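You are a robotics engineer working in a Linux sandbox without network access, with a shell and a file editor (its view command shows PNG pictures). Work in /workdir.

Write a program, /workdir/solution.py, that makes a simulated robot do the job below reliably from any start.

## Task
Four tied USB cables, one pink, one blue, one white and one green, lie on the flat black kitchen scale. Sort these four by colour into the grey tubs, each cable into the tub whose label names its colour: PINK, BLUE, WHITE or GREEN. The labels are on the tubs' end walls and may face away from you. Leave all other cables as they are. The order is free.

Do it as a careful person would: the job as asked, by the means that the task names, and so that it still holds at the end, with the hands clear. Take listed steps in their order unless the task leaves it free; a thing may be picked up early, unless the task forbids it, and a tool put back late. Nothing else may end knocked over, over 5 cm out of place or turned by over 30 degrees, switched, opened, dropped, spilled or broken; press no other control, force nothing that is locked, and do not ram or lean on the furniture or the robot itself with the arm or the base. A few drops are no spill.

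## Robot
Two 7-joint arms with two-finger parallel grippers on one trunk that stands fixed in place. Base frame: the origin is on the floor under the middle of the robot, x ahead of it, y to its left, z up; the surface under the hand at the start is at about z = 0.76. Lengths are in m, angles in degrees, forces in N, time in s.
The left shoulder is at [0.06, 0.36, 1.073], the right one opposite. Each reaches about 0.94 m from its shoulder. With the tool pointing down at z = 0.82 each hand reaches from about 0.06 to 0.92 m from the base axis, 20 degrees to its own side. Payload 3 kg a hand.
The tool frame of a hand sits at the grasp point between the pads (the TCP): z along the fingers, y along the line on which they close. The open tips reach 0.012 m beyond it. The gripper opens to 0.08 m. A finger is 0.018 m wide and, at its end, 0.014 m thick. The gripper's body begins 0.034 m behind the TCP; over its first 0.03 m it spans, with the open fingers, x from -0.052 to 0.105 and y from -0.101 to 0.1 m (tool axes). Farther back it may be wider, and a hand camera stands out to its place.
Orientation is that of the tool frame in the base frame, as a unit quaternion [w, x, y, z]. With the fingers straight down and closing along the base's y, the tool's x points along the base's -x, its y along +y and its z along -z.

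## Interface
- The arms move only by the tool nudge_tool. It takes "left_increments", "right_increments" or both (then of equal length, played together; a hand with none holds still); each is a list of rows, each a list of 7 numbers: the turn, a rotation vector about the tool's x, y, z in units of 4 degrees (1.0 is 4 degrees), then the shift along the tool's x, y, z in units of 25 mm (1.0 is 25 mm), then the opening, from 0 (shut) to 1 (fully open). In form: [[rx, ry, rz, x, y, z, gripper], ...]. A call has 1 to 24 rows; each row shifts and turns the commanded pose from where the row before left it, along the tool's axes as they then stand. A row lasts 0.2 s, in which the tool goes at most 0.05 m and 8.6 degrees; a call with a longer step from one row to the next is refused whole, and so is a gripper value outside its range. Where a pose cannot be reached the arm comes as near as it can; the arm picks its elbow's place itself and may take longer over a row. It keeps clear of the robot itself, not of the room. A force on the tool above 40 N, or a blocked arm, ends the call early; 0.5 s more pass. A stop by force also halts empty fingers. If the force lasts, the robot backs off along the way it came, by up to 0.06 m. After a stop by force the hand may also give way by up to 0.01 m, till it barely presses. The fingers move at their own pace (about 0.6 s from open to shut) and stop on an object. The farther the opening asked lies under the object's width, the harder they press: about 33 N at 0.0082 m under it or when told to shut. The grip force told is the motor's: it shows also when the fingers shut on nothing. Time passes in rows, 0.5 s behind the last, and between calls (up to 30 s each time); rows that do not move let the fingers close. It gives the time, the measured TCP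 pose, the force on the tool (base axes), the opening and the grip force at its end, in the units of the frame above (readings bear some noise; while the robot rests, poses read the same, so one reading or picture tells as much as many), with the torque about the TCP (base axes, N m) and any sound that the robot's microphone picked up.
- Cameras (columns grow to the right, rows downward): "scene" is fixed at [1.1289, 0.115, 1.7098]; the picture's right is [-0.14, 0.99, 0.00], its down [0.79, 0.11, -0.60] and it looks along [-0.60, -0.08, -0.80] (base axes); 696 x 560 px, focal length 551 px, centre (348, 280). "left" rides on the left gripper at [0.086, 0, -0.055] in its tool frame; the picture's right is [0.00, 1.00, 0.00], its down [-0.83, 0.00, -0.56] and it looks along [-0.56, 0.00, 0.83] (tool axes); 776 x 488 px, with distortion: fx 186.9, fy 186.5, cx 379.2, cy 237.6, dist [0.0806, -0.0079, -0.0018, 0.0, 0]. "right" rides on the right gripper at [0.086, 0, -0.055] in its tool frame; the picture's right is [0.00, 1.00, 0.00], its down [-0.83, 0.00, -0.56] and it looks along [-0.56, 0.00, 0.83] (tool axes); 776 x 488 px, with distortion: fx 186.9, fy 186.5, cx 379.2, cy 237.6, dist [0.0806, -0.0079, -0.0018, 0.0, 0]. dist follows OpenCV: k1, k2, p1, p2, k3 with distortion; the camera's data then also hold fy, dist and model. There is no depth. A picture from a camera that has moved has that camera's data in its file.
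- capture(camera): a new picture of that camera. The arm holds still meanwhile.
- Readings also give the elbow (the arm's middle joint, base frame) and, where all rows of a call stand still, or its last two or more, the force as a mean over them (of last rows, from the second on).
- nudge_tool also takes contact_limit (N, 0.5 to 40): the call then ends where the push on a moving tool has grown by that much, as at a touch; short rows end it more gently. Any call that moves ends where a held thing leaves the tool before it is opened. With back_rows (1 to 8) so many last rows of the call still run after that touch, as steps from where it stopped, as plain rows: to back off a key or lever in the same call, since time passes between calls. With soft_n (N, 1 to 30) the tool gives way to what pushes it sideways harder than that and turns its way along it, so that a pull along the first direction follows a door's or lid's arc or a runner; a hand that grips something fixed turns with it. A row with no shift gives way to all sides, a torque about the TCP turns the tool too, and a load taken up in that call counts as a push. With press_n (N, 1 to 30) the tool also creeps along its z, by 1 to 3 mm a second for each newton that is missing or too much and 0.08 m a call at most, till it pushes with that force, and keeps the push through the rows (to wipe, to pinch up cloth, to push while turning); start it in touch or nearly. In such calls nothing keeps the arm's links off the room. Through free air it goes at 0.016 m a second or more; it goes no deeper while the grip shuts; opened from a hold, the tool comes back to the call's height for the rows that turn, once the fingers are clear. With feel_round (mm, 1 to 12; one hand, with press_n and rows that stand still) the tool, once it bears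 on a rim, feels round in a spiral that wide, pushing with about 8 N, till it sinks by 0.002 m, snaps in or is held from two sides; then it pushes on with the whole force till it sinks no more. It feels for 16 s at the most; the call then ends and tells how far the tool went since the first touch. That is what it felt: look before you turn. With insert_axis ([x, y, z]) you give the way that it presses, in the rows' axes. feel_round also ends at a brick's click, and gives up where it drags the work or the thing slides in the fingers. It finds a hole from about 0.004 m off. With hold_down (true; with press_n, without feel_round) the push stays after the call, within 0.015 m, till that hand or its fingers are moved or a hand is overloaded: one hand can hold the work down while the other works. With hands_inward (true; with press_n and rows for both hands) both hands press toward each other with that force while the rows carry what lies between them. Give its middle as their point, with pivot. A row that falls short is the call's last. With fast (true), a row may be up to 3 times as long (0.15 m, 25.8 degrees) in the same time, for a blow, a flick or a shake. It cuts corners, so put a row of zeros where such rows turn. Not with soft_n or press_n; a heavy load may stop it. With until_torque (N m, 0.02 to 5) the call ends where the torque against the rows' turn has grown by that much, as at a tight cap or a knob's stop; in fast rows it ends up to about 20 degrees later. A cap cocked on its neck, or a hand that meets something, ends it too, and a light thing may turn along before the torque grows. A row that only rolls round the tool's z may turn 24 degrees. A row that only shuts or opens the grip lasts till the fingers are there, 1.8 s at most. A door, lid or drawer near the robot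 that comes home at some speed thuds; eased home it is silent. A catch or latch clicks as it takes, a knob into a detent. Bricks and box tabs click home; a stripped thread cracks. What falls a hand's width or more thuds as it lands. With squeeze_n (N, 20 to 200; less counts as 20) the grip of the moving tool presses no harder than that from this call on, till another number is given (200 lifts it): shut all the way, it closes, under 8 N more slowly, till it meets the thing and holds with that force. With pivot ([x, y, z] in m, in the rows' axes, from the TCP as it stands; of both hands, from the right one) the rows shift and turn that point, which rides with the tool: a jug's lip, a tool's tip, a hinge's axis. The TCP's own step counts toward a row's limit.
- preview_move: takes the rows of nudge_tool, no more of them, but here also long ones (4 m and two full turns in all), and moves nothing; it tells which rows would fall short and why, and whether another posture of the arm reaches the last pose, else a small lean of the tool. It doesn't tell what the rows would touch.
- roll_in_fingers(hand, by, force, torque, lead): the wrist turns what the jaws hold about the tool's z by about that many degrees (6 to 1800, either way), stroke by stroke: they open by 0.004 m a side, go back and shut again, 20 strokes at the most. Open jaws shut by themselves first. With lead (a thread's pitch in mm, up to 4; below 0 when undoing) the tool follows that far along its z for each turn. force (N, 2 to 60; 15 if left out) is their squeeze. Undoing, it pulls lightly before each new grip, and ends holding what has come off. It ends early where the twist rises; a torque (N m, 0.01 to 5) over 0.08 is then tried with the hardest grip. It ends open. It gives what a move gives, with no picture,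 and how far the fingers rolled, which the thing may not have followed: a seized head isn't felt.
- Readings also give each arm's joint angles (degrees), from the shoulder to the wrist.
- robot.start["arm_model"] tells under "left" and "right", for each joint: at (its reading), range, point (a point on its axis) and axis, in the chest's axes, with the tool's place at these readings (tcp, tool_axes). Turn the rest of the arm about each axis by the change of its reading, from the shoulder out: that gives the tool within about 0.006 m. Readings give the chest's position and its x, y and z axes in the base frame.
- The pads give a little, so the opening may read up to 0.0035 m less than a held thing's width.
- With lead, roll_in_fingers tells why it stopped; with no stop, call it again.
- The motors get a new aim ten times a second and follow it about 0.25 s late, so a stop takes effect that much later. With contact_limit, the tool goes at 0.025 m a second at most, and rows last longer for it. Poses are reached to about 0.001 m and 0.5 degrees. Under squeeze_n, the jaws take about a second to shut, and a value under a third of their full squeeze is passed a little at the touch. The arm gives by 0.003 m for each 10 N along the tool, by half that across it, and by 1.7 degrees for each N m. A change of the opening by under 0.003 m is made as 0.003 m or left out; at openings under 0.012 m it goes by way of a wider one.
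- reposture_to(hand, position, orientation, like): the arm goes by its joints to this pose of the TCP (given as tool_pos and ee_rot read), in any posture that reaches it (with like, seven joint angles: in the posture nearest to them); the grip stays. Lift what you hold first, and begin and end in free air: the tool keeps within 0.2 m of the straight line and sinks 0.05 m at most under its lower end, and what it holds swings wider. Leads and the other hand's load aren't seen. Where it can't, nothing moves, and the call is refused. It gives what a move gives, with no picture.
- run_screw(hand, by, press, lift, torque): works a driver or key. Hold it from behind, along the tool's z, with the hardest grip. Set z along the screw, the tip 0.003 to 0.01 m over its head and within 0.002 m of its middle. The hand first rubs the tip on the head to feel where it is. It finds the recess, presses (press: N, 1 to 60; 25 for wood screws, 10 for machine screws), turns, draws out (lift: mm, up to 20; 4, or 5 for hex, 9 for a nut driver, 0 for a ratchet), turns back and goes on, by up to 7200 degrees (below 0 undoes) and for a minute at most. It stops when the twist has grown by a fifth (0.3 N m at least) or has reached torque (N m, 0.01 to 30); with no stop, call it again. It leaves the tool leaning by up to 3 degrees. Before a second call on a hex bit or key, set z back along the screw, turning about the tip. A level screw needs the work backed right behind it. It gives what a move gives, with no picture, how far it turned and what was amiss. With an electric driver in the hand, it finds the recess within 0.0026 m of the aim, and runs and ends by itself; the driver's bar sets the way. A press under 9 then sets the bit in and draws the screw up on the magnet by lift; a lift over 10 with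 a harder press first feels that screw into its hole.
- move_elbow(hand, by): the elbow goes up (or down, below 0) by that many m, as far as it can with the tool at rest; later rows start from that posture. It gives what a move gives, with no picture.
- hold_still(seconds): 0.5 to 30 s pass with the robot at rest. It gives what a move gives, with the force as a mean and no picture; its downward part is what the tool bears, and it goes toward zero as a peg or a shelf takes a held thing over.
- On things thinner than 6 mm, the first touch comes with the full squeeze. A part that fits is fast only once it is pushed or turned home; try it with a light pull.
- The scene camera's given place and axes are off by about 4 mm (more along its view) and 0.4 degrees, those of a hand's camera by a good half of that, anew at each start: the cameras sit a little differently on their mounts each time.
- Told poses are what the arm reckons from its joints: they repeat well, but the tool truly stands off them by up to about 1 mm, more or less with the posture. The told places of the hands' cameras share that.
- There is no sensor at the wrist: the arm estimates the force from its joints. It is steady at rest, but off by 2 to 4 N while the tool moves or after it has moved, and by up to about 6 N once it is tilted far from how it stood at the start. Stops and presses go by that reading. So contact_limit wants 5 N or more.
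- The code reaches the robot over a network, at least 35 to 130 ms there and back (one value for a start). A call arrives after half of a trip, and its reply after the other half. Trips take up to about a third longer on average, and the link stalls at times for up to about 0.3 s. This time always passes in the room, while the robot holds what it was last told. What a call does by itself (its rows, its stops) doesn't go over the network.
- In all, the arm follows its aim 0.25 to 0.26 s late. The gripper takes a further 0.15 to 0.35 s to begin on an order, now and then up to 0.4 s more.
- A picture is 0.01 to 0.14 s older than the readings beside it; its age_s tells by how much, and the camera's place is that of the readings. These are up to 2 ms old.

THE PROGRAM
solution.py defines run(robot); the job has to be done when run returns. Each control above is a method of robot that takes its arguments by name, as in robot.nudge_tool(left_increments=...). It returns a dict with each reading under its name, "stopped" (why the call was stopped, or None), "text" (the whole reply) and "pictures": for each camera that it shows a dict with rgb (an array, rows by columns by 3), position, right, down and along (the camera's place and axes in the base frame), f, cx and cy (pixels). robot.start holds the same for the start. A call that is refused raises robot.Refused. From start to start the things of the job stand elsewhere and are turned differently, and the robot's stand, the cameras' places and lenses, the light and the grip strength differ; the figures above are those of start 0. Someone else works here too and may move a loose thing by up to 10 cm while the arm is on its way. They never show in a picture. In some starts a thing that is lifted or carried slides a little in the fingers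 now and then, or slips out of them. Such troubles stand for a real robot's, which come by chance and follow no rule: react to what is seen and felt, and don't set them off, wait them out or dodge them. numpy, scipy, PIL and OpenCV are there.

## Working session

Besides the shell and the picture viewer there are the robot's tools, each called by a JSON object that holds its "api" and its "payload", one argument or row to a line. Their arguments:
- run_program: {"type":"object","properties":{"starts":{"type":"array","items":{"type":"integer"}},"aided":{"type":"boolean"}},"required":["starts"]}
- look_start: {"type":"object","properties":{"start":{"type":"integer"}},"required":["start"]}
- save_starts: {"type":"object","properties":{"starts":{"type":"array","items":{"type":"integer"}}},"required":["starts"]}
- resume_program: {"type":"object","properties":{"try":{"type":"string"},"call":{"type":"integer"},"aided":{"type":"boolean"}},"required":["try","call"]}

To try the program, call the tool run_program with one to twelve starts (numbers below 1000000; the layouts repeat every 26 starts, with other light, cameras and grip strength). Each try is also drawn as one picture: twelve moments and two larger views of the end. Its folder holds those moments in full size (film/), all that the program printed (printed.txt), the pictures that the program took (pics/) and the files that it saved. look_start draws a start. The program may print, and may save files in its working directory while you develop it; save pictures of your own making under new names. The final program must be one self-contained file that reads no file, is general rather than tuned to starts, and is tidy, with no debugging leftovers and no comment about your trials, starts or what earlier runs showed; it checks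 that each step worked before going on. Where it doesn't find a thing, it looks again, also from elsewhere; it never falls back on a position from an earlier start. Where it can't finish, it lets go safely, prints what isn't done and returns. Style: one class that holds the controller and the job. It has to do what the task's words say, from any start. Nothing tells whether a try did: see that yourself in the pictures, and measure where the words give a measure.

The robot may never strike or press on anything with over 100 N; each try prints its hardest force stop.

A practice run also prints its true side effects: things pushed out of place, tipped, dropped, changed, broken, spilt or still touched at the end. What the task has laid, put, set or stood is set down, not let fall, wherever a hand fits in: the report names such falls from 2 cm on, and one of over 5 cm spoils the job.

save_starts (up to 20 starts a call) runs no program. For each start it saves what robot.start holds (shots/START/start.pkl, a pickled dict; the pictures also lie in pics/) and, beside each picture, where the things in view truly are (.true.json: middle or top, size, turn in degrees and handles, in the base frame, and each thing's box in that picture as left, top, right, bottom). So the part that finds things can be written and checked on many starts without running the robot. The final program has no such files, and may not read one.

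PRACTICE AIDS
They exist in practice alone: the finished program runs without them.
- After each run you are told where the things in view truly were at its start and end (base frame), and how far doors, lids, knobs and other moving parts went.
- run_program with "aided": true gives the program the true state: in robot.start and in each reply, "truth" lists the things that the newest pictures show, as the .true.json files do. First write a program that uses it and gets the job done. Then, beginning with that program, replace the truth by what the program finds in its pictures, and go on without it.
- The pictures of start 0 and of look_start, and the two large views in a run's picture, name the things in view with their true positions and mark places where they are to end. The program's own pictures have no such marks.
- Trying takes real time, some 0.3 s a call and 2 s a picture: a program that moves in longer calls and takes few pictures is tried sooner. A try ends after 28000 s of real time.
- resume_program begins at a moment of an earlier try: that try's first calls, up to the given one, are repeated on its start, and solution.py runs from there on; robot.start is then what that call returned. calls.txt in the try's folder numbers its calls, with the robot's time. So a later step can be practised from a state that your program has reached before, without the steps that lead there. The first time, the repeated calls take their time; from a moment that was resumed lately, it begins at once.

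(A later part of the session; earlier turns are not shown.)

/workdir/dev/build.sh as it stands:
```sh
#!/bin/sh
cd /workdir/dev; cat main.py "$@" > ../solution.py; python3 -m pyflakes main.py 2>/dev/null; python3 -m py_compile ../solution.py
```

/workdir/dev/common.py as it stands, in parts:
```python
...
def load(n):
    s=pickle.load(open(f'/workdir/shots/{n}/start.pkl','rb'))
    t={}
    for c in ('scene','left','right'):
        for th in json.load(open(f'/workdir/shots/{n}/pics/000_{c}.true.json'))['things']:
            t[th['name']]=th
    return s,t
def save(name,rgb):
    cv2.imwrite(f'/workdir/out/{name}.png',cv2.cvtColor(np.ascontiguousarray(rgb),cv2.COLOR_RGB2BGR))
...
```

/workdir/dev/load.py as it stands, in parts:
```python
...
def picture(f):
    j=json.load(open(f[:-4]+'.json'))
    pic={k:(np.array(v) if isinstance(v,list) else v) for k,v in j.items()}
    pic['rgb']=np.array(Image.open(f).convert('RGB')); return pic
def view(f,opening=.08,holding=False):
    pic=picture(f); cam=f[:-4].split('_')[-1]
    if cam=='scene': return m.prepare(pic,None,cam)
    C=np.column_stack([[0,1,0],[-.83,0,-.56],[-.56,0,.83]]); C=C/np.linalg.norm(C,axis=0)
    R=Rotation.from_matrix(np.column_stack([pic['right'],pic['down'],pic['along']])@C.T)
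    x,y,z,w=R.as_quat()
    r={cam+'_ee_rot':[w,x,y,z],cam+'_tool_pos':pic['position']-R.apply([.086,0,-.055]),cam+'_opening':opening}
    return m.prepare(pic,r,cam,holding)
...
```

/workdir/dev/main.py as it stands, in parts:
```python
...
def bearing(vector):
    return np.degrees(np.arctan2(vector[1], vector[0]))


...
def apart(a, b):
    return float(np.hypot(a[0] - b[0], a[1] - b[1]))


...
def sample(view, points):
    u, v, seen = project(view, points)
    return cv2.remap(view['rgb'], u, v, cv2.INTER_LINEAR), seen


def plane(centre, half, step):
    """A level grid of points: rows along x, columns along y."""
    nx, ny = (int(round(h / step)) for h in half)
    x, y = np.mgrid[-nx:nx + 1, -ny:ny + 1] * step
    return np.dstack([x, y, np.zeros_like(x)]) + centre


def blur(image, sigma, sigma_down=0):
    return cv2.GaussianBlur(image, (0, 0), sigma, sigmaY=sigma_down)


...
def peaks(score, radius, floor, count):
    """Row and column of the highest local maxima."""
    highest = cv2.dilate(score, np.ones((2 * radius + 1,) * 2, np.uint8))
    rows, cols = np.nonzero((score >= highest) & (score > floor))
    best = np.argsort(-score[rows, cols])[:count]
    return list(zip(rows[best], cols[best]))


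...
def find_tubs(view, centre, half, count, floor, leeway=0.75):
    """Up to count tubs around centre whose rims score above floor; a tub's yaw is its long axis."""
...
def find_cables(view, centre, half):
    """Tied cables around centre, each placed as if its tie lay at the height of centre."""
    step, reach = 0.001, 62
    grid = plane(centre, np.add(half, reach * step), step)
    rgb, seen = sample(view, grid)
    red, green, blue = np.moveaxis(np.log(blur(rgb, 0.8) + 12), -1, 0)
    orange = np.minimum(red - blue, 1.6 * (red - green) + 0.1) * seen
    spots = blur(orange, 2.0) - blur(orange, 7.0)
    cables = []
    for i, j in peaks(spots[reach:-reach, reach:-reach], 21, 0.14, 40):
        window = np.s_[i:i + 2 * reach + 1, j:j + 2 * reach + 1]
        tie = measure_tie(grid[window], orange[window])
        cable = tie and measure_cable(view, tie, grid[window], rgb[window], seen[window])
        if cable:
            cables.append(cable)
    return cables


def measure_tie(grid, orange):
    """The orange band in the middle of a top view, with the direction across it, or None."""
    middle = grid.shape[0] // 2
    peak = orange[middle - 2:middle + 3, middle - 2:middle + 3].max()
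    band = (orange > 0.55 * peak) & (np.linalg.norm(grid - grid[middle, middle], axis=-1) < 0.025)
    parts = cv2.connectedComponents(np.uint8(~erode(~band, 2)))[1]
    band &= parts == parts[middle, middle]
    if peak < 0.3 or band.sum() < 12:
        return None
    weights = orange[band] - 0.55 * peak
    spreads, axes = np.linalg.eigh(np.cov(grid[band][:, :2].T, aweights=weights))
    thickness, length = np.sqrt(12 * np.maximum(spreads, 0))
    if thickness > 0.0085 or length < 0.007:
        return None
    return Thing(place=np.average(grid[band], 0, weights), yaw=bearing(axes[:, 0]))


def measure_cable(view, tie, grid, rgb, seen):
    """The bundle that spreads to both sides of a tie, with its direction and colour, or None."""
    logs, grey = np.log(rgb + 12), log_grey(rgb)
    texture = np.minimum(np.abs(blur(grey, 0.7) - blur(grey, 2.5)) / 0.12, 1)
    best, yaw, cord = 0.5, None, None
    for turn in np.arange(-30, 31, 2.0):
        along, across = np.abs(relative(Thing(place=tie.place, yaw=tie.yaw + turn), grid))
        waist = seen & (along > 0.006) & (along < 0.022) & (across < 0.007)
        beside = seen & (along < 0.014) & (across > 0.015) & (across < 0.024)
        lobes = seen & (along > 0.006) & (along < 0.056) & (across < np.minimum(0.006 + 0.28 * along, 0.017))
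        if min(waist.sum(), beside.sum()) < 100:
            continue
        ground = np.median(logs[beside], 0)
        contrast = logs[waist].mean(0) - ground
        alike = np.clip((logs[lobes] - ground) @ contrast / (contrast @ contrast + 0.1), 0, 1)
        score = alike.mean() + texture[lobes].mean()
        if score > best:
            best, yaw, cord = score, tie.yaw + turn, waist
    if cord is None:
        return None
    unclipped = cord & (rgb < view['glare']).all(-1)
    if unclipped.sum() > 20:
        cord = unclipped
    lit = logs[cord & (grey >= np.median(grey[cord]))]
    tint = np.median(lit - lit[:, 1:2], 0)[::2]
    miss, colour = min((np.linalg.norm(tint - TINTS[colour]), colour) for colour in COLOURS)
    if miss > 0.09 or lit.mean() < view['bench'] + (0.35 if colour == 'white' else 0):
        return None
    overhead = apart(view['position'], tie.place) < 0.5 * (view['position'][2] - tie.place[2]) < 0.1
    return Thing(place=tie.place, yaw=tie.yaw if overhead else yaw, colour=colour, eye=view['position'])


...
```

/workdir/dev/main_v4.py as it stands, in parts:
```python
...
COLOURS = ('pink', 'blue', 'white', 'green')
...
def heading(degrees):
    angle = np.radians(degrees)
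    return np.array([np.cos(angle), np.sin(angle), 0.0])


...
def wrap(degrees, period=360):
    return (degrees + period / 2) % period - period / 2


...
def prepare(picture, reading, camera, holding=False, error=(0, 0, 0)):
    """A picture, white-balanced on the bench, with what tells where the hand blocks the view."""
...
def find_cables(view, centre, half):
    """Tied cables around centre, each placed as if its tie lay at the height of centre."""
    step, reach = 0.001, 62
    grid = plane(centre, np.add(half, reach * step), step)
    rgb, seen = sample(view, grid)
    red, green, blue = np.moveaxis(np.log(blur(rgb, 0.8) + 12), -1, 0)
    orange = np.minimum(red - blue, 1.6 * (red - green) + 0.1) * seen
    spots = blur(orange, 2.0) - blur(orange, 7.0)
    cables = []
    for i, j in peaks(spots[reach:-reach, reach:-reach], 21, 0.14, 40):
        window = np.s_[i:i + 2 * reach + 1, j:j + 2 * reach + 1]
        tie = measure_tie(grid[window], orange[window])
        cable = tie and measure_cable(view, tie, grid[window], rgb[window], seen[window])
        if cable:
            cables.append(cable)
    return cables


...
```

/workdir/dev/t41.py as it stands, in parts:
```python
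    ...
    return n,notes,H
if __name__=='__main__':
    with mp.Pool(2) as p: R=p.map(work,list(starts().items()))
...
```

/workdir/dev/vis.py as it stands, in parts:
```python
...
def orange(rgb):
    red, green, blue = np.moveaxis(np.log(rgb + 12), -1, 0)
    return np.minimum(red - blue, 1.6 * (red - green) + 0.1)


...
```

{"api": "run_program", "payload": {
  "starts": [3017,4017,4018,4042,4039,4051],
  "aided": false
}}

```text
start 3017: the program ran to its end; ended at 168 s after 123 calls; force stops 0; side effects: none; picture: runs/027_start3017/film.png
truly, at the start (base frame, m): pink tied USB cable middle [0.545, 0.001, 0.786], turned -90.0 degrees; tub marked PINK middle [0.625, 0.365, 0.782], turned 14.0 degrees; blue tied USB cable middle [0.6, 0.0, 0.785], turned -90.0 degrees; tub marked BLUE middle [0.657, 0.181, 0.782], turned 8.0 degrees; white tied USB cable middle [0.656, 0.001, 0.785], turned -90.0 degrees; tub marked WHITE middle [0.65, -0.18, 0.782], turned -90.0 degrees; green tied USB cable middle [0.715, -0.011, 0.785], turned -82.0 degrees; tub marked GREEN middle [0.689, -0.352, 0.782], turned 115.0 degrees; kitchen scale tare button middle [0.544, -0.055, 0.779], slid to -0.0 (shut 0.0, open 0.002); kitchen scale middle [0.63, 0.0, 0.769], turned -90.0 degrees; copper wool tip cleaner middle [0.82, 0.193, 0.776], turned -90.0 degrees; holder jaw middle [0.854, 0.267, 0.776], slid to -0.0 (shut 0.0, open 0.03); circuit board holder middle [0.855, 0.267, 0.769], turned -112.0 degrees
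truly, at the end (base frame, m): pink tied USB cable middle [0.623, 0.366, 0.771], turned -77.0 degrees; tub marked PINK middle [0.625, 0.365, 0.782], turned 14.0 degrees; blue tied USB cable middle [0.653, 0.183, 0.771], turned -81.0 degrees; tub marked BLUE middle [0.657, 0.181, 0.782], turned 8.0 degrees; white tied USB cable middle [0.649, -0.183, 0.771], turned -1.0 degrees; tub marked WHITE middle [0.65, -0.18, 0.782], turned -90.0 degrees; green tied USB cable middle [0.701, -0.42, 0.771], turned -148.0 degrees; tub marked GREEN middle [0.702, -0.421, 0.782], turned 120.0 degrees
truly, parts that move: kitchen scale tare button slides from 0 (shut) to 2 (open) mm: -0 at the start, -0 to -0 on the way, -0 at the end; holder jaw slides from 0 (shut) to 30 (open) mm: -0 at the start, -0 to -0 on the way, -0 at the end; soldering station switch turns from -12 (shut) to 12 (open) degrees: -12 at the start, -12 to -12 on the way, -12 at the end; soldering heat dial turns from 0 (shut) to 270 (open) degrees: 0 at the start, 0 to 0 on the way, 0 at the end
Done: each of the four cables lies in its tub.

start 4017: the program ran to its end; ended at 166 s after 120 calls; force stops 0; side effects: none; picture: runs/027_start4017/film.png
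truly, at the start (base frame, m): pink tied USB cable middle [0.595, 0.001, 0.786], turned -90.0 degrees; tub marked PINK middle [0.684, 0.397, 0.782], turned 38.0 degrees; blue tied USB cable middle [0.65, 0.0, 0.785], turned -90.0 degrees; tub marked BLUE middle [0.7, 0.18, 0.782], turned -90.0 degrees; white tied USB cable middle [0.706, 0.001, 0.785], turned -90.0 degrees; tub marked WHITE middle [0.7, -0.18, 0.782], turned -90.0 degrees; green tied USB cable middle [0.761, 0.0, 0.785], turned -90.0 degrees; tub marked GREEN middle [0.67, -0.335, 0.782], turned -121.0 degrees; kitchen scale tare button middle [0.594, -0.055, 0.779], slid to -0.0 (shut 0.0, open 0.002); kitchen scale middle [0.68, 0.0, 0.769], turned -90.0 degrees; copper wool tip cleaner middle [0.87, 0.193, 0.776], turned -90.0 degrees; holder jaw middle [0.904, 0.267, 0.776], slid to -0.0 (shut 0.0, open 0.03); circuit board holder middle [0.905, 0.267, 0.769], turned -112.0 degrees; green wide USB plug middle [0.841, 0.045, 0.763], turned 114.0 degrees; rosin dish middle [0.912, 0.323, 0.763], turned -90.0 degrees; green small USB plug middle [0.837, -0.034, 0.764], turned -122.0 degrees
truly, at the end (base frame, m): pink tied USB cable middle [0.68, 0.398, 0.771], turned -53.0 degrees; tub marked PINK middle [0.684, 0.397, 0.782], turned 38.0 degrees; blue tied USB cable middle [0.701, 0.183, 0.771], turned 179.0 degrees; tub marked BLUE middle [0.7, 0.18, 0.782], turned -90.0 degrees; white tied USB cable middle [0.702, -0.177, 0.771], turned 176.0 degrees; tub marked WHITE middle [0.7, -0.18, 0.782], turned -90.0 degrees; green tied USB cable middle [0.67, -0.34, 0.771], turned -27.0 degrees; tub marked GREEN middle [0.67, -0.335, 0.782], turned -121.0 degrees
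truly, parts that move: kitchen scale tare button slides from 0 (shut) to 2 (open) mm: -0 at the start, -0 to -0 on the way, -0 at the end; holder jaw slides from 0 (shut) to 30 (open) mm: -0 at the start, -0 to -0 on the way, -0 at the end
Done: each of the four cables lies in its tub.

start 4018: the program ran to its end; ended at 154 s after 120 calls; force stops 0; side effects: none; picture: runs/027_start4018/film.png
truly, at the start (base frame, m): pink tied USB cable middle [0.595, -0.049, 0.786], turned -90.0 degrees; tub marked PINK middle [0.735, 0.262, 0.782], turned -172.0 degrees; blue tied USB cable middle [0.65, -0.05, 0.785], turned -90.0 degrees; tub marked BLUE middle [0.683, 0.107, 0.782], turned 84.0 degrees; white tied USB cable middle [0.703, -0.025, 0.785], turned 91.0 degrees; tub marked WHITE middle [0.74, -0.233, 0.782], turned -85.0 degrees; green tied USB cable middle [0.761, -0.05, 0.785], turned -90.0 degrees; tub marked GREEN middle [0.739, -0.419, 0.782], turned -141.0 degrees; kitchen scale tare button middle [0.594, -0.105, 0.779], slid to -0.0 (shut 0.0, open 0.002); kitchen scale middle [0.68, -0.05, 0.769], turned -90.0 degrees; copper wool tip cleaner middle [0.87, 0.143, 0.776], turned -90.0 degrees; green wide USB plug middle [0.841, -0.005, 0.763], turned 114.0 degrees; holder jaw middle [0.904, 0.217, 0.776], slid to -0.0 (shut 0.0, open 0.03); circuit board holder middle [0.905, 0.217, 0.769], turned -112.0 degrees; green small USB plug middle [0.837, -0.084, 0.764], turned -122.0 degrees
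truly, at the end (base frame, m): pink tied USB cable middle [0.733, 0.264, 0.771], turned -83.0 degrees; tub marked PINK middle [0.735, 0.262, 0.782], turned -172.0 degrees; blue tied USB cable middle [0.683, 0.105, 0.771], turned -5.0 degrees; tub marked BLUE middle [0.683, 0.107, 0.782], turned 84.0 degrees; white tied USB cable middle [0.738, -0.236, 0.771], turned 5.0 degrees; tub marked WHITE middle [0.74, -0.233, 0.782], turned -85.0 degrees; green tied USB cable middle [0.736, -0.422, 0.771], turned -49.0 degrees; tub marked GREEN middle [0.739, -0.419, 0.782], turned -141.0 degrees; kitchen scale tare button middle [0.594, -0.105, 0.779], slid to -0.0 (shut 0.0, open 0.002)
truly, parts that move: kitchen scale tare button slides from 0 (shut) to 2 (open) mm: -0 at the start, -0 to -0 on the way, -0 at the end; holder jaw slides from 0 (shut) to 30 (open) mm: -0 at the start, -0 to -0 on the way, -0 at the end; soldering station switch turns from -12 (shut) to 12 (open) degrees: -12 at the start, -12 to -12 on the way, -12 at the end; soldering heat dial turns from 0 (shut) to 270 (open) degrees: 0 at the start, 0 to 0 on the way, 0 at the end
Done: each of the four cables lies in its tub.

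start 4042: the program ran to its end; ended at 142 s after 112 calls; force stops 0; side effects: none; picture: runs/027_start4042/film.png
truly, at the start (base frame, m): pink tied USB cable middle [0.495, -0.049, 0.786], turned -90.0 degrees; tub marked PINK middle [0.601, 0.338, 0.782], turned 52.0 degrees; blue tied USB cable middle [0.55, -0.05, 0.785], turned -90.0 degrees; tub marked BLUE middle [0.6, 0.13, 0.782], turned -90.0 degrees; white tied USB cable middle [0.606, -0.049, 0.785], turned -90.0 degrees; tub marked WHITE middle [0.6, -0.23, 0.782], turned -90.0 degrees; green tied USB cable middle [0.67, -0.072, 0.785], turned 83.0 degrees; tub marked GREEN middle [0.589, -0.397, 0.782], turned -111.0 degrees; kitchen scale tare button middle [0.494, -0.105, 0.779], slid to -0.0 (shut 0.0, open 0.002); kitchen scale middle [0.58, -0.05, 0.769], turned -90.0 degrees; copper wool tip cleaner middle [0.77, 0.143, 0.776], turned -90.0 degrees; green small USB plug middle [0.737, -0.084, 0.764], turned -122.0 degrees; holder jaw middle [0.804, 0.217, 0.776], slid to -0.0 (shut 0.0, open 0.03); glass dipping dish middle [0.8, -0.185, 0.77], turned -90.0 degrees; circuit board holder middle [0.805, 0.217, 0.769], turned -112.0 degrees; rosin dish middle [0.811, 0.273, 0.763], turned -90.0 degrees
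truly, at the end (base frame, m): pink tied USB cable middle [0.599, 0.337, 0.771], turned -39.0 degrees; tub marked PINK middle [0.602, 0.338, 0.782], turned 52.0 degrees; blue tied USB cable middle [0.602, 0.132, 0.771], turned -180.0 degrees; tub marked BLUE middle [0.6, 0.13, 0.782], turned -90.0 degrees; white tied USB cable middle [0.602, -0.231, 0.771], turned -4.0 degrees; tub marked WHITE middle [0.6, -0.23, 0.782], turned -90.0 degrees; green tied USB cable middle [0.591, -0.396, 0.771], turned 161.0 degrees; tub marked GREEN middle [0.589, -0.397, 0.782], turned -111.0 degrees; kitchen scale tare button middle [0.494, -0.105, 0.779], slid to -0.0 (shut 0.0, open 0.002); rosin dish middle [0.811, 0.273, 0.763], turned -90.0 degrees
truly, parts that move: kitchen scale tare button slides from 0 (shut) to 2 (open) mm: -0 at the start, -0 to -0 on the way, -0 at the end; holder jaw slides from 0 (shut) to 30 (open) mm: -0 at the start, -0 to -0 on the way, -0 at the end; lamp shade turns from -25 (shut) to 35 (open) degrees: -0 at the start, -0 to -0 on the way, -0 at the end
Done: each of the four cables lies in its tub.

start 4039: the program ran to its end; ended at 277 s after 235 calls; force stops 0; side effects: none; picture: runs/027_start4039/film.png
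truly, at the start (base frame, m): pink tied USB cable middle [0.545, 0.051, 0.786], turned -90.0 degrees; tub marked PINK middle [0.674, 0.437, 0.782], turned -164.0 degrees; blue tied USB cable middle [0.6, 0.05, 0.785], turned -90.0 degrees; tub marked BLUE middle [0.661, 0.237, 0.782], turned -176.0 degrees; white tied USB cable middle [0.656, 0.051, 0.785], turned -90.0 degrees; tub marked WHITE middle [0.65, -0.13, 0.782], turned -90.0 degrees; green tied USB cable middle [0.711, 0.051, 0.785], turned -90.0 degrees; tub marked GREEN middle [0.644, -0.302, 0.782], turned -136.0 degrees; kitchen scale middle [0.63, 0.05, 0.769], turned -90.0 degrees; copper wool tip cleaner middle [0.82, 0.243, 0.776], turned -90.0 degrees; kitchen scale tare button middle [0.544, -0.005, 0.779], slid to -0.0 (shut 0.0, open 0.002); green wide USB plug middle [0.791, 0.095, 0.763], turned 114.0 degrees; holder jaw middle [0.854, 0.318, 0.776], slid to -0.0 (shut 0.0, open 0.03); circuit board holder middle [0.855, 0.317, 0.769], turned -112.0 degrees; glass dipping dish middle [0.85, -0.085, 0.77], turned -90.0 degrees; green small USB plug middle [0.787, 0.016, 0.764], turned -122.0 degrees
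truly, at the end (base frame, m): pink tied USB cable middle [0.671, 0.437, 0.771], turned -74.0 degrees; tub marked PINK middle [0.674, 0.437, 0.782], turned -164.0 degrees; blue tied USB cable middle [0.658, 0.237, 0.771], turned -85.0 degrees; tub marked BLUE middle [0.661, 0.237, 0.782], turned -176.0 degrees; white tied USB cable middle [0.724, -0.111, 0.771], turned 177.0 degrees; tub marked WHITE middle [0.725, -0.111, 0.782], turned -89.0 degrees; green tied USB cable middle [0.643, -0.303, 0.771], turned -44.0 degrees; tub marked GREEN middle [0.644, -0.302, 0.782], turned -136.0 degrees
truly, parts that move: kitchen scale tare button slides from 0 (shut) to 2 (open) mm: -0 at the start, -0 to -0 on the way, -0 at the end; holder jaw slides from 0 (shut) to 30 (open) mm: -0 at the start, -0 to -0 on the way, -0 at the end; soldering station switch turns from -12 (shut) to 12 (open) degrees: -12 at the start, -12 to -12 on the way, -12 at the end; lamp shade turns from -25 (shut) to 35 (open) degrees: -0 at the start, -0 to -0 on the way, -0 at the end
Not done: the white cable is not seen lying in its tub.

start 4051: the program ran to its end; ended at 178 s after 123 calls; force stops 0; side effects: none; picture: runs/027_start4051/film.png
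truly, at the start (base frame, m): pink tied USB cable middle [0.495, 0.051, 0.786], turned -90.0 degrees; tub marked PINK middle [0.58, 0.44, 0.782], turned 5.0 degrees; blue tied USB cable middle [0.55, 0.05, 0.785], turned -90.0 degrees; tub marked BLUE middle [0.607, 0.274, 0.782], turned 89.0 degrees; white tied USB cable middle [0.606, 0.051, 0.785], turned -90.0 degrees; tub marked WHITE middle [0.6, -0.13, 0.782], turned -90.0 degrees; green tied USB cable middle [0.661, 0.051, 0.785], turned -90.0 degrees; tub marked GREEN middle [0.583, -0.296, 0.782], turned 5.0 degrees; kitchen scale middle [0.58, 0.05, 0.769], turned -90.0 degrees; kitchen scale tare button middle [0.494, -0.005, 0.779], slid to -0.0 (shut 0.0, open 0.002); soldering iron cord middle [0.845, -0.219, 0.768]; glass dipping dish middle [0.8, -0.085, 0.77], turned -90.0 degrees; copper wool tip cleaner middle [0.77, 0.243, 0.776], turned -90.0 degrees; green wide USB plug middle [0.741, 0.095, 0.763], turned 114.0 degrees; holder jaw middle [0.804, 0.318, 0.776], slid to -0.0 (shut 0.0, open 0.03); green small USB plug middle [0.737, 0.016, 0.764], turned -122.0 degrees
truly, at the end (base frame, m): pink tied USB cable middle [0.578, 0.443, 0.771], turned -86.0 degrees; tub marked PINK middle [0.58, 0.44, 0.782], turned 5.0 degrees; blue tied USB cable middle [0.605, 0.272, 0.771], turned 0.0 degrees; tub marked BLUE middle [0.607, 0.274, 0.782], turned 89.0 degrees; white tied USB cable middle [0.599, -0.129, 0.771], turned 177.0 degrees; tub marked WHITE middle [0.6, -0.13, 0.782], turned -90.0 degrees; green tied USB cable middle [0.581, -0.297, 0.771], turned -84.0 degrees; tub marked GREEN middle [0.583, -0.296, 0.782], turned 5.0 degrees; holder jaw middle [0.804, 0.318, 0.776], slid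 to -0.0 (shut 0.0, open 0.03); copper wool tip cleaner middle [0.77, 0.243, 0.776], turned -90.0 degrees; rosin dish middle [0.811, 0.373, 0.763], turned -90.0 degrees; circuit board holder middle [0.805, 0.317, 0.769], turned -112.0 degrees
truly, parts that move: kitchen scale tare button slides from 0 (shut) to 2 (open) mm: -0 at the start, -0 to -0 on the way, -0 at the end; holder jaw slides from 0 (shut) to 30 (open) mm: -0 at the start, -0 to -0 on the way, -0 at the end
Done: each of the four cables lies in its tub.
```

```bash
cd /workdir/dev; python3 - <<'E'
from load import *
d='/workdir/runs/027_start4039/pics/'
fs=[f for f in sorted(glob.glob(d+'*right.png'))]
sel=[]
for f in fs:
    p=picture(f)['position']
    if m.apart(p,(.724,-.111))<.12 and int(f[-13:-10])>100: sel.append(f)
print(len(sel))
for f in sel[:12]:
    v=view(f,.04); c=m.find_cables(v,np.array([.724,-.111,.776]),(.04,.04))
    t=m.find_tubs(v,np.array([.724,-.111,.805]),(.02,.02),1,0)
    print(f[-13:-10],v['position'].round(3),[(k.colour,k.place[:2].round(3).tolist(),round(k.yaw)) for k in c],[round(float(x.score),2) for x in t])
im=Image.new('RGB',(1200,330))
for k,f in enumerate(sel[4:7]): im.paste(Image.open(f).crop((190,40,590,370)),(400*k,0))
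im.save('/tmp/z.png')
E
```

```text
29
118 [ 0.659 -0.034  0.889] [] [0.26]
127 [ 0.637 -0.114  0.902] [] [0.71]
129 [ 0.637 -0.113  0.902] [] [0.72]
137 [ 0.678 -0.114  0.944] [('white', [0.722, -0.118], 174)] [0.95]
139 [ 0.664 -0.112  1.02 ] [('white', [0.722, -0.118], 174)] [0.94]
142 [ 0.677 -0.117  0.944] [] [0.96]
144 [ 0.66  -0.117  1.02 ] [('white', [0.722, -0.119], 176)] [0.94]
146 [ 0.676 -0.114  0.944] [('white', [0.722, -0.119], 174)] [0.97]
148 [ 0.635 -0.11   0.89 ] [('white', [0.722, -0.116], 176)] [0.82]
150 [ 0.677 -0.112  0.944] [] [0.97]
152 [ 0.661 -0.118  1.02 ] [] [0.93]
155 [ 0.7   -0.173  1.02 ] [] [0.97]
```

View /tmp/z.png

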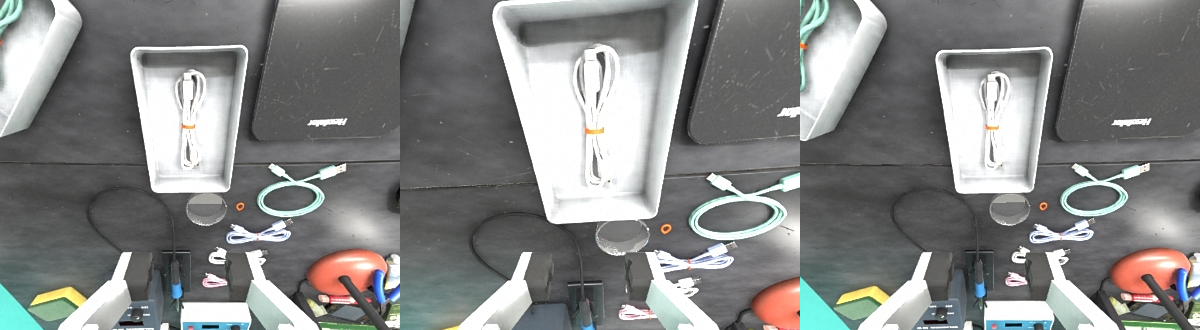

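```bash
cd /workdir/dev; cat > dbg.py <<'E'
from load import *
src=open('/workdir/dev/main.py').read()
src=src.replace("best, yaw, cord = 0.5, None, None","best, yaw, cord = -1, None, None").replace("best, yaw, cord = score, tie.yaw + turn, waist","best, yaw, cord = score, tie.yaw + turn, waist; parts = alike.mean(), texture[lobes].mean()")
src=src.replace("    if miss > 0.09 or","    LOG.append(dict(place=tie.place, best=best, parts=parts, miss=miss, colour=colour, tint=tint, lit=lit.mean() - view['bench'], burnt=(rgb >= view['glare']).all(-1)[np.linalg.norm(grid - tie.place, axis=-1) < .03].mean()))\n    if miss > 0.09 or")
D={'LOG':[]}; exec(src,D)
def scores(v,centre,half):
    D['LOG'].clear(); D['find_cables'](v,centre,half); return list(D['LOG'])
E
python3 - <<'E'
from dbg import *
d='/workdir/runs/027_start4039/pics/'
for n in (137,139,142,146,148,150,152,155):
    v=view(d+f'{n}_right.png',.04)
    print(n,[(round(float(k['best']),2),np.round(k['parts'],2).tolist(),k['colour'],round(k['miss'],3),round(float(k['lit']),2),round(k['burnt'],2)) for k in scores(v,np.array([.724,-.111,.776]),(.04,.04))])
for n in (127,129):
    v=view(d+f'{n}_right.png',.019,True); print(n,[round(float(x.score),2) for x in m.find_tubs(v,np.array([.724,-.111,.805]),(.02,.02),1,0)])
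E
```

```text
137 [(0.92, [0.3700000047683716, 0.550000011920929], 'white', np.float64(0.021), 0.83, np.float64(0.67))]
139 [(0.75, [0.27000001072883606, 0.47999998927116394], 'white', np.float64(0.025), 0.87, np.float64(0.68))]
142 []
146 [(0.78, [0.2800000011920929, 0.5], 'white', np.float64(0.024), 0.8, np.float64(0.72))]
148 [(1.28, [0.6399999856948853, 0.6399999856948853], 'white', np.float64(0.008), 0.64, np.float64(0.33))]
150 []
152 [(0.43, [0.07999999821186066, 0.3499999940395355], 'white', np.float64(0.029), 0.78, np.float64(0.83))]
155 []
127 [0.83]
129 [0.87]
```

```bash
cd /workdir/dev; python3 - <<'E'
from load import *
d='/workdir/runs/027_start4039/pics/'
ims=[]
for n in (137,139,142,146,148,150,152,155):
    v=view(d+f'{n}_right.png',.04)
    grid=m.plane(np.array([.722,-.116,.776]),(.062,.062),.001); rgb,seen=m.sample(v,grid)
    r,g,b=np.moveaxis(np.log(m.blur(rgb,.8)+12),-1,0); o=np.minimum(r-b,1.6*(r-g)+.1)*seen
    sp=m.blur(o,2.)-m.blur(o,7.); (i,j),=m.peaks(sp[45:-45,45:-45],21,-1,1); i+=45;j+=45
    pk=o[i-2:i+3,j-2:j+3].max()
    print(n,'spot %.3f peak %.2f'%(sp[i,j],pk),rgb[i,j].round(),'r-b %.2f'%(r-b)[i,j],'ground %.2f'%np.median(o),v['glare'].round())
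E
```

```text
137 spot 0.391 peak 0.91 [249. 143.  65.] r-b 1.06 ground -0.00 [248. 247. 248.]
139 spot 0.325 peak 0.78 [229. 143.  80.] r-b 0.82 ground -0.00 [248. 248. 248.]
142 spot 0.323 peak 0.78 [248. 151.  75.] r-b 0.94 ground -0.00 [248. 248. 248.]
146 spot 0.347 peak 0.80 [249. 156.  70.] r-b 1.00 ground -0.00 [248. 247. 248.]
148 spot 0.471 peak 1.04 [252. 134.  57.] r-b 1.21 ground 0.00 [249. 247. 248.]
150 spot 0.327 peak 0.79 [248. 158.  71.] r-b 0.99 ground -0.00 [248. 248. 248.]
152 spot 0.249 peak 0.57 [231. 162.  89.] r-b 0.73 ground -0.00 [248. 248. 248.]
155 spot 0.347 peak 0.80 [233. 138.  81.] r-b 0.82 ground -0.00 [248. 248. 248.]
```

```bash
cd /workdir/dev; python3 - <<'E'
from load import *
src=open('/workdir/dev/main.py').read()
src=src.replace("    if thickness > 0.0085","    print('  thick %.4f len %.4f'%(thickness,length),band.sum(),bearing(axes[:,0]).round()); IM.append(np.uint8(band[40:85,40:85])*255)\n    if thickness > 0.0085")
src=src.replace("        tie = measure_tie(","        IM2.append(np.uint8(rgb[window][40:85,40:85].clip(0,255)))\n        tie = measure_tie(")
D={'IM':[],'IM2':[]}; exec(src,D)
d='/workdir/runs/027_start4039/pics/'
for n in (137,139,142,146,148,150,152,155):
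    print(n,end=''); D['find_cables'](view(d+f'{n}_right.png',.04),np.array([.724,-.111,.776]),(.04,.04))
a=np.hstack(D['IM2']); b=np.repeat(np.hstack(D['IM'])[...,None],3,2)
im=Image.fromarray(np.vstack([a,b[:,:a.shape[1]]])); im.resize((im.width*3,im.height*3),Image.NEAREST).save('/tmp/z.png')
E
```

```text
137  thick 0.0030 len 0.0083 30 174.0
139  thick 0.0025 len 0.0089 30 174.0
142  thick 0.0028 len 0.0045 21 160.0
146  thick 0.0031 len 0.0090 29 174.0
148  thick 0.0041 len 0.0144 56 176.0
150  thick 0.0031 len 0.0043 19 162.0
152  thick 0.0030 len 0.0101 31 173.0
155  thick 0.0029 len 0.0050 23 176.0
```

View /tmp/z.png

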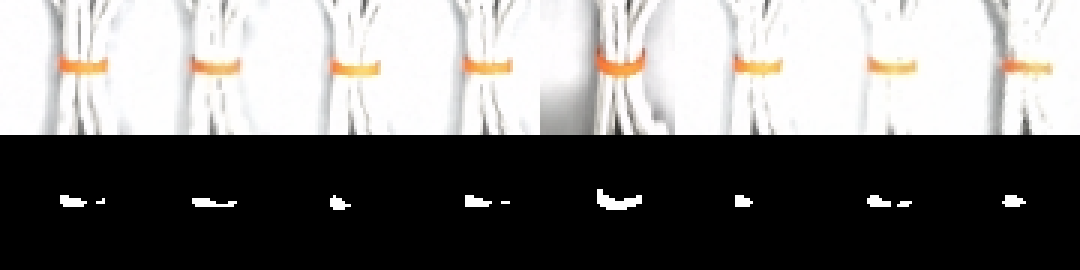

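```bash
cd /workdir/dev; cat > t42.py <<'E'
from load import *
import multiprocessing as mp,sys
cv2.setNumThreads(1)
src=open('/workdir/dev/main_v4.py').read()
A={};B={}; exec(src,A)
exec(src.replace("measure_tie(grid[window], orange[window])","measure_tie(grid[window], ((red - blue) * seen)[window])"),B)
def work(f):
    out=[]; L=[e for e in pickle.load(open(f,'rb')) if e['tag'][0]=='locate' and e['cam']!='scene' and not e['holding']]
    for e in L[:16]:
        c=e['tag'][1]; x=e['truth'].get(c+' tied USB cable')
        if not x or x['tilt']>10 or m.apart(x['centre'],e['pic']['position'])>.1: continue
        for gain in (1,1.5):
            p=dict(e['pic']); p['rgb']=np.uint8((cv2.imdecode(p['rgb'],1)*float(gain)).clip(0,255))
            v=m.prepare(p,e['read'],e['cam'],False,e['error']); P=np.array(x['centre'])+[0,0,.006]
            for k,M in enumerate((A,B)):
                F=M['find_cables'](v,P,(.07,.07)); hit=[q for q in F if q.colour==c and m.apart(q.place,P)<.015]
                false=sum(all(m.apart(q.place,t['centre'])>.03 or not n.startswith(q.colour) for n,t in e['truth'].items() if 'tied USB' in n) for q in F)
                r=(np.nan,)*2
                if hit: r=((hit[0].place-P)@m.heading(x['yaw']+90),m.wrap(hit[0].yaw-x['yaw'],180))
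                out.append((gain,k,m.COLOURS.index(c),false,*r))
    return out
if __name__=='__main__':
    fs=sorted(glob.glob('/workdir/runs/00[67]_*/log.pkl'))
    with mp.Pool(2) as p: R=np.array(sum(p.map(work,fs),[]))
    for gain in (1,1.5):
        for k in (0,1):
            r=R[(R[:,0]==gain)&(R[:,1]==k)]; ok=~np.isnan(r[:,4]); h=r[ok].copy()
            for c in range(4): h[h[:,2]==c,4:]-=np.median(h[h[:,2]==c,4:],0)
            print(gain,'AB'[k],len(r),'missed',[int((~ok&(r[:,2]==c)).sum()) for c in range(4)],'false',r[:,3].sum(),'across mm',(1e3*np.percentile(abs(h[:,4]),[50,95,100])).round(1),'yaw',np.percentile(abs(h[:,5]),[50,95,100]).round(1))
    d='/workdir/runs/027_start4039/pics/'
    print([[ (q.place[:2].round(3).tolist(),round(q.yaw)) for q in B['find_cables'](view(d+f'{n}_right.png',.04),np.array([.724,-.111,.776]),(.04,.04))] for n in (137,139,142,146,148,150,152,155)])
E
time python3 t42.py
```

```text
1 A 320 missed [0, 0, 0, 0] false 0.0 across mm [0.5 1.7 3.4] yaw [ 0.7  5.2 11.9]
1 B 320 missed [0, 0, 0, 0] false 0.0 across mm [0.5 1.7 3.4] yaw [ 0.7  5.  12.3]
1.5 A 320 missed [9, 7, 5, 2] false 1.0 across mm [0.9 3.  6.7] yaw [ 1.   5.4 11.8]
1.5 B 320 missed [3, 1, 1, 1] false 3.0 across mm [0.8 2.5 4.9] yaw [ 1.   5.4 11.7]
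[[([0.722, -0.116], 176)], [([0.722, -0.115], 178)], [([0.722, -0.116], 176)], [([0.722, -0.116], 176)], [([0.722, -0.115], 177)], [([0.722, -0.116], 175)], [], [([0.721, -0.118], 177)]]
real	1m7.155s
user	1m53.134s
sys	0m1.648s
```

```bash
cd /workdir/dev; python3 - <<'E'
s=open('main.py').read()
def rep(a,b):
    global s
    assert s.count(a)==1,a; s=s.replace(a,b)
rep("    orange = np.minimum(red - blue, 1.6 * (red - green) + 0.1) * seen\n","    warmth = (red - blue) * seen\n    orange = np.minimum(warmth, 1.6 * (red - green) + 0.1) * seen\n")
rep("measure_tie(grid[window], orange[window])","measure_tie(grid[window], warmth[window])")
i=s.index('def measure_tie'); j=s.index('def measure_cable')
t=s[i:j].replace('orange[','warmth[').replace('(orange >','(warmth >').replace('grid, orange)','grid, warmth)')
t=t.replace('The orange band in the middle of a top view, with the direction across it, or None.','The orange band (yellow in glare) in the middle of a top view, with the direction across it, or None.')
s=s[:i]+t+s[j:]; print(t)
open('main.py','w').write(s)
E
awk 'length>120' main.py; ./build.sh; cmp main.py ../solution.py && echo clean; cp main.py main_v5.py
```

```text
def measure_tie(grid, warmth):
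    """The orange band (yellow in glare) in the middle of a top view, with the direction across it, or None."""
    middle = grid.shape[0] // 2
    peak = warmth[middle - 2:middle + 3, middle - 2:middle + 3].max()
    band = (warmth > 0.55 * peak) & (np.linalg.norm(grid - grid[middle, middle], axis=-1) < 0.025)
    parts = cv2.connectedComponents(np.uint8(~erode(~band, 2)))[1]
    band &= parts == parts[middle, middle]
    if peak < 0.3 or band.sum() < 12:
        return None
    weights = warmth[band] - 0.55 * peak
    spreads, axes = np.linalg.eigh(np.cov(grid[band][:, :2].T, aweights=weights))
    thickness, length = np.sqrt(12 * np.maximum(spreads, 0))
    if thickness > 0.0085 or length < 0.007:
        return None
    return Thing(place=np.average(grid[band], 0, weights), yaw=bearing(axes[:, 0]))



clean
```

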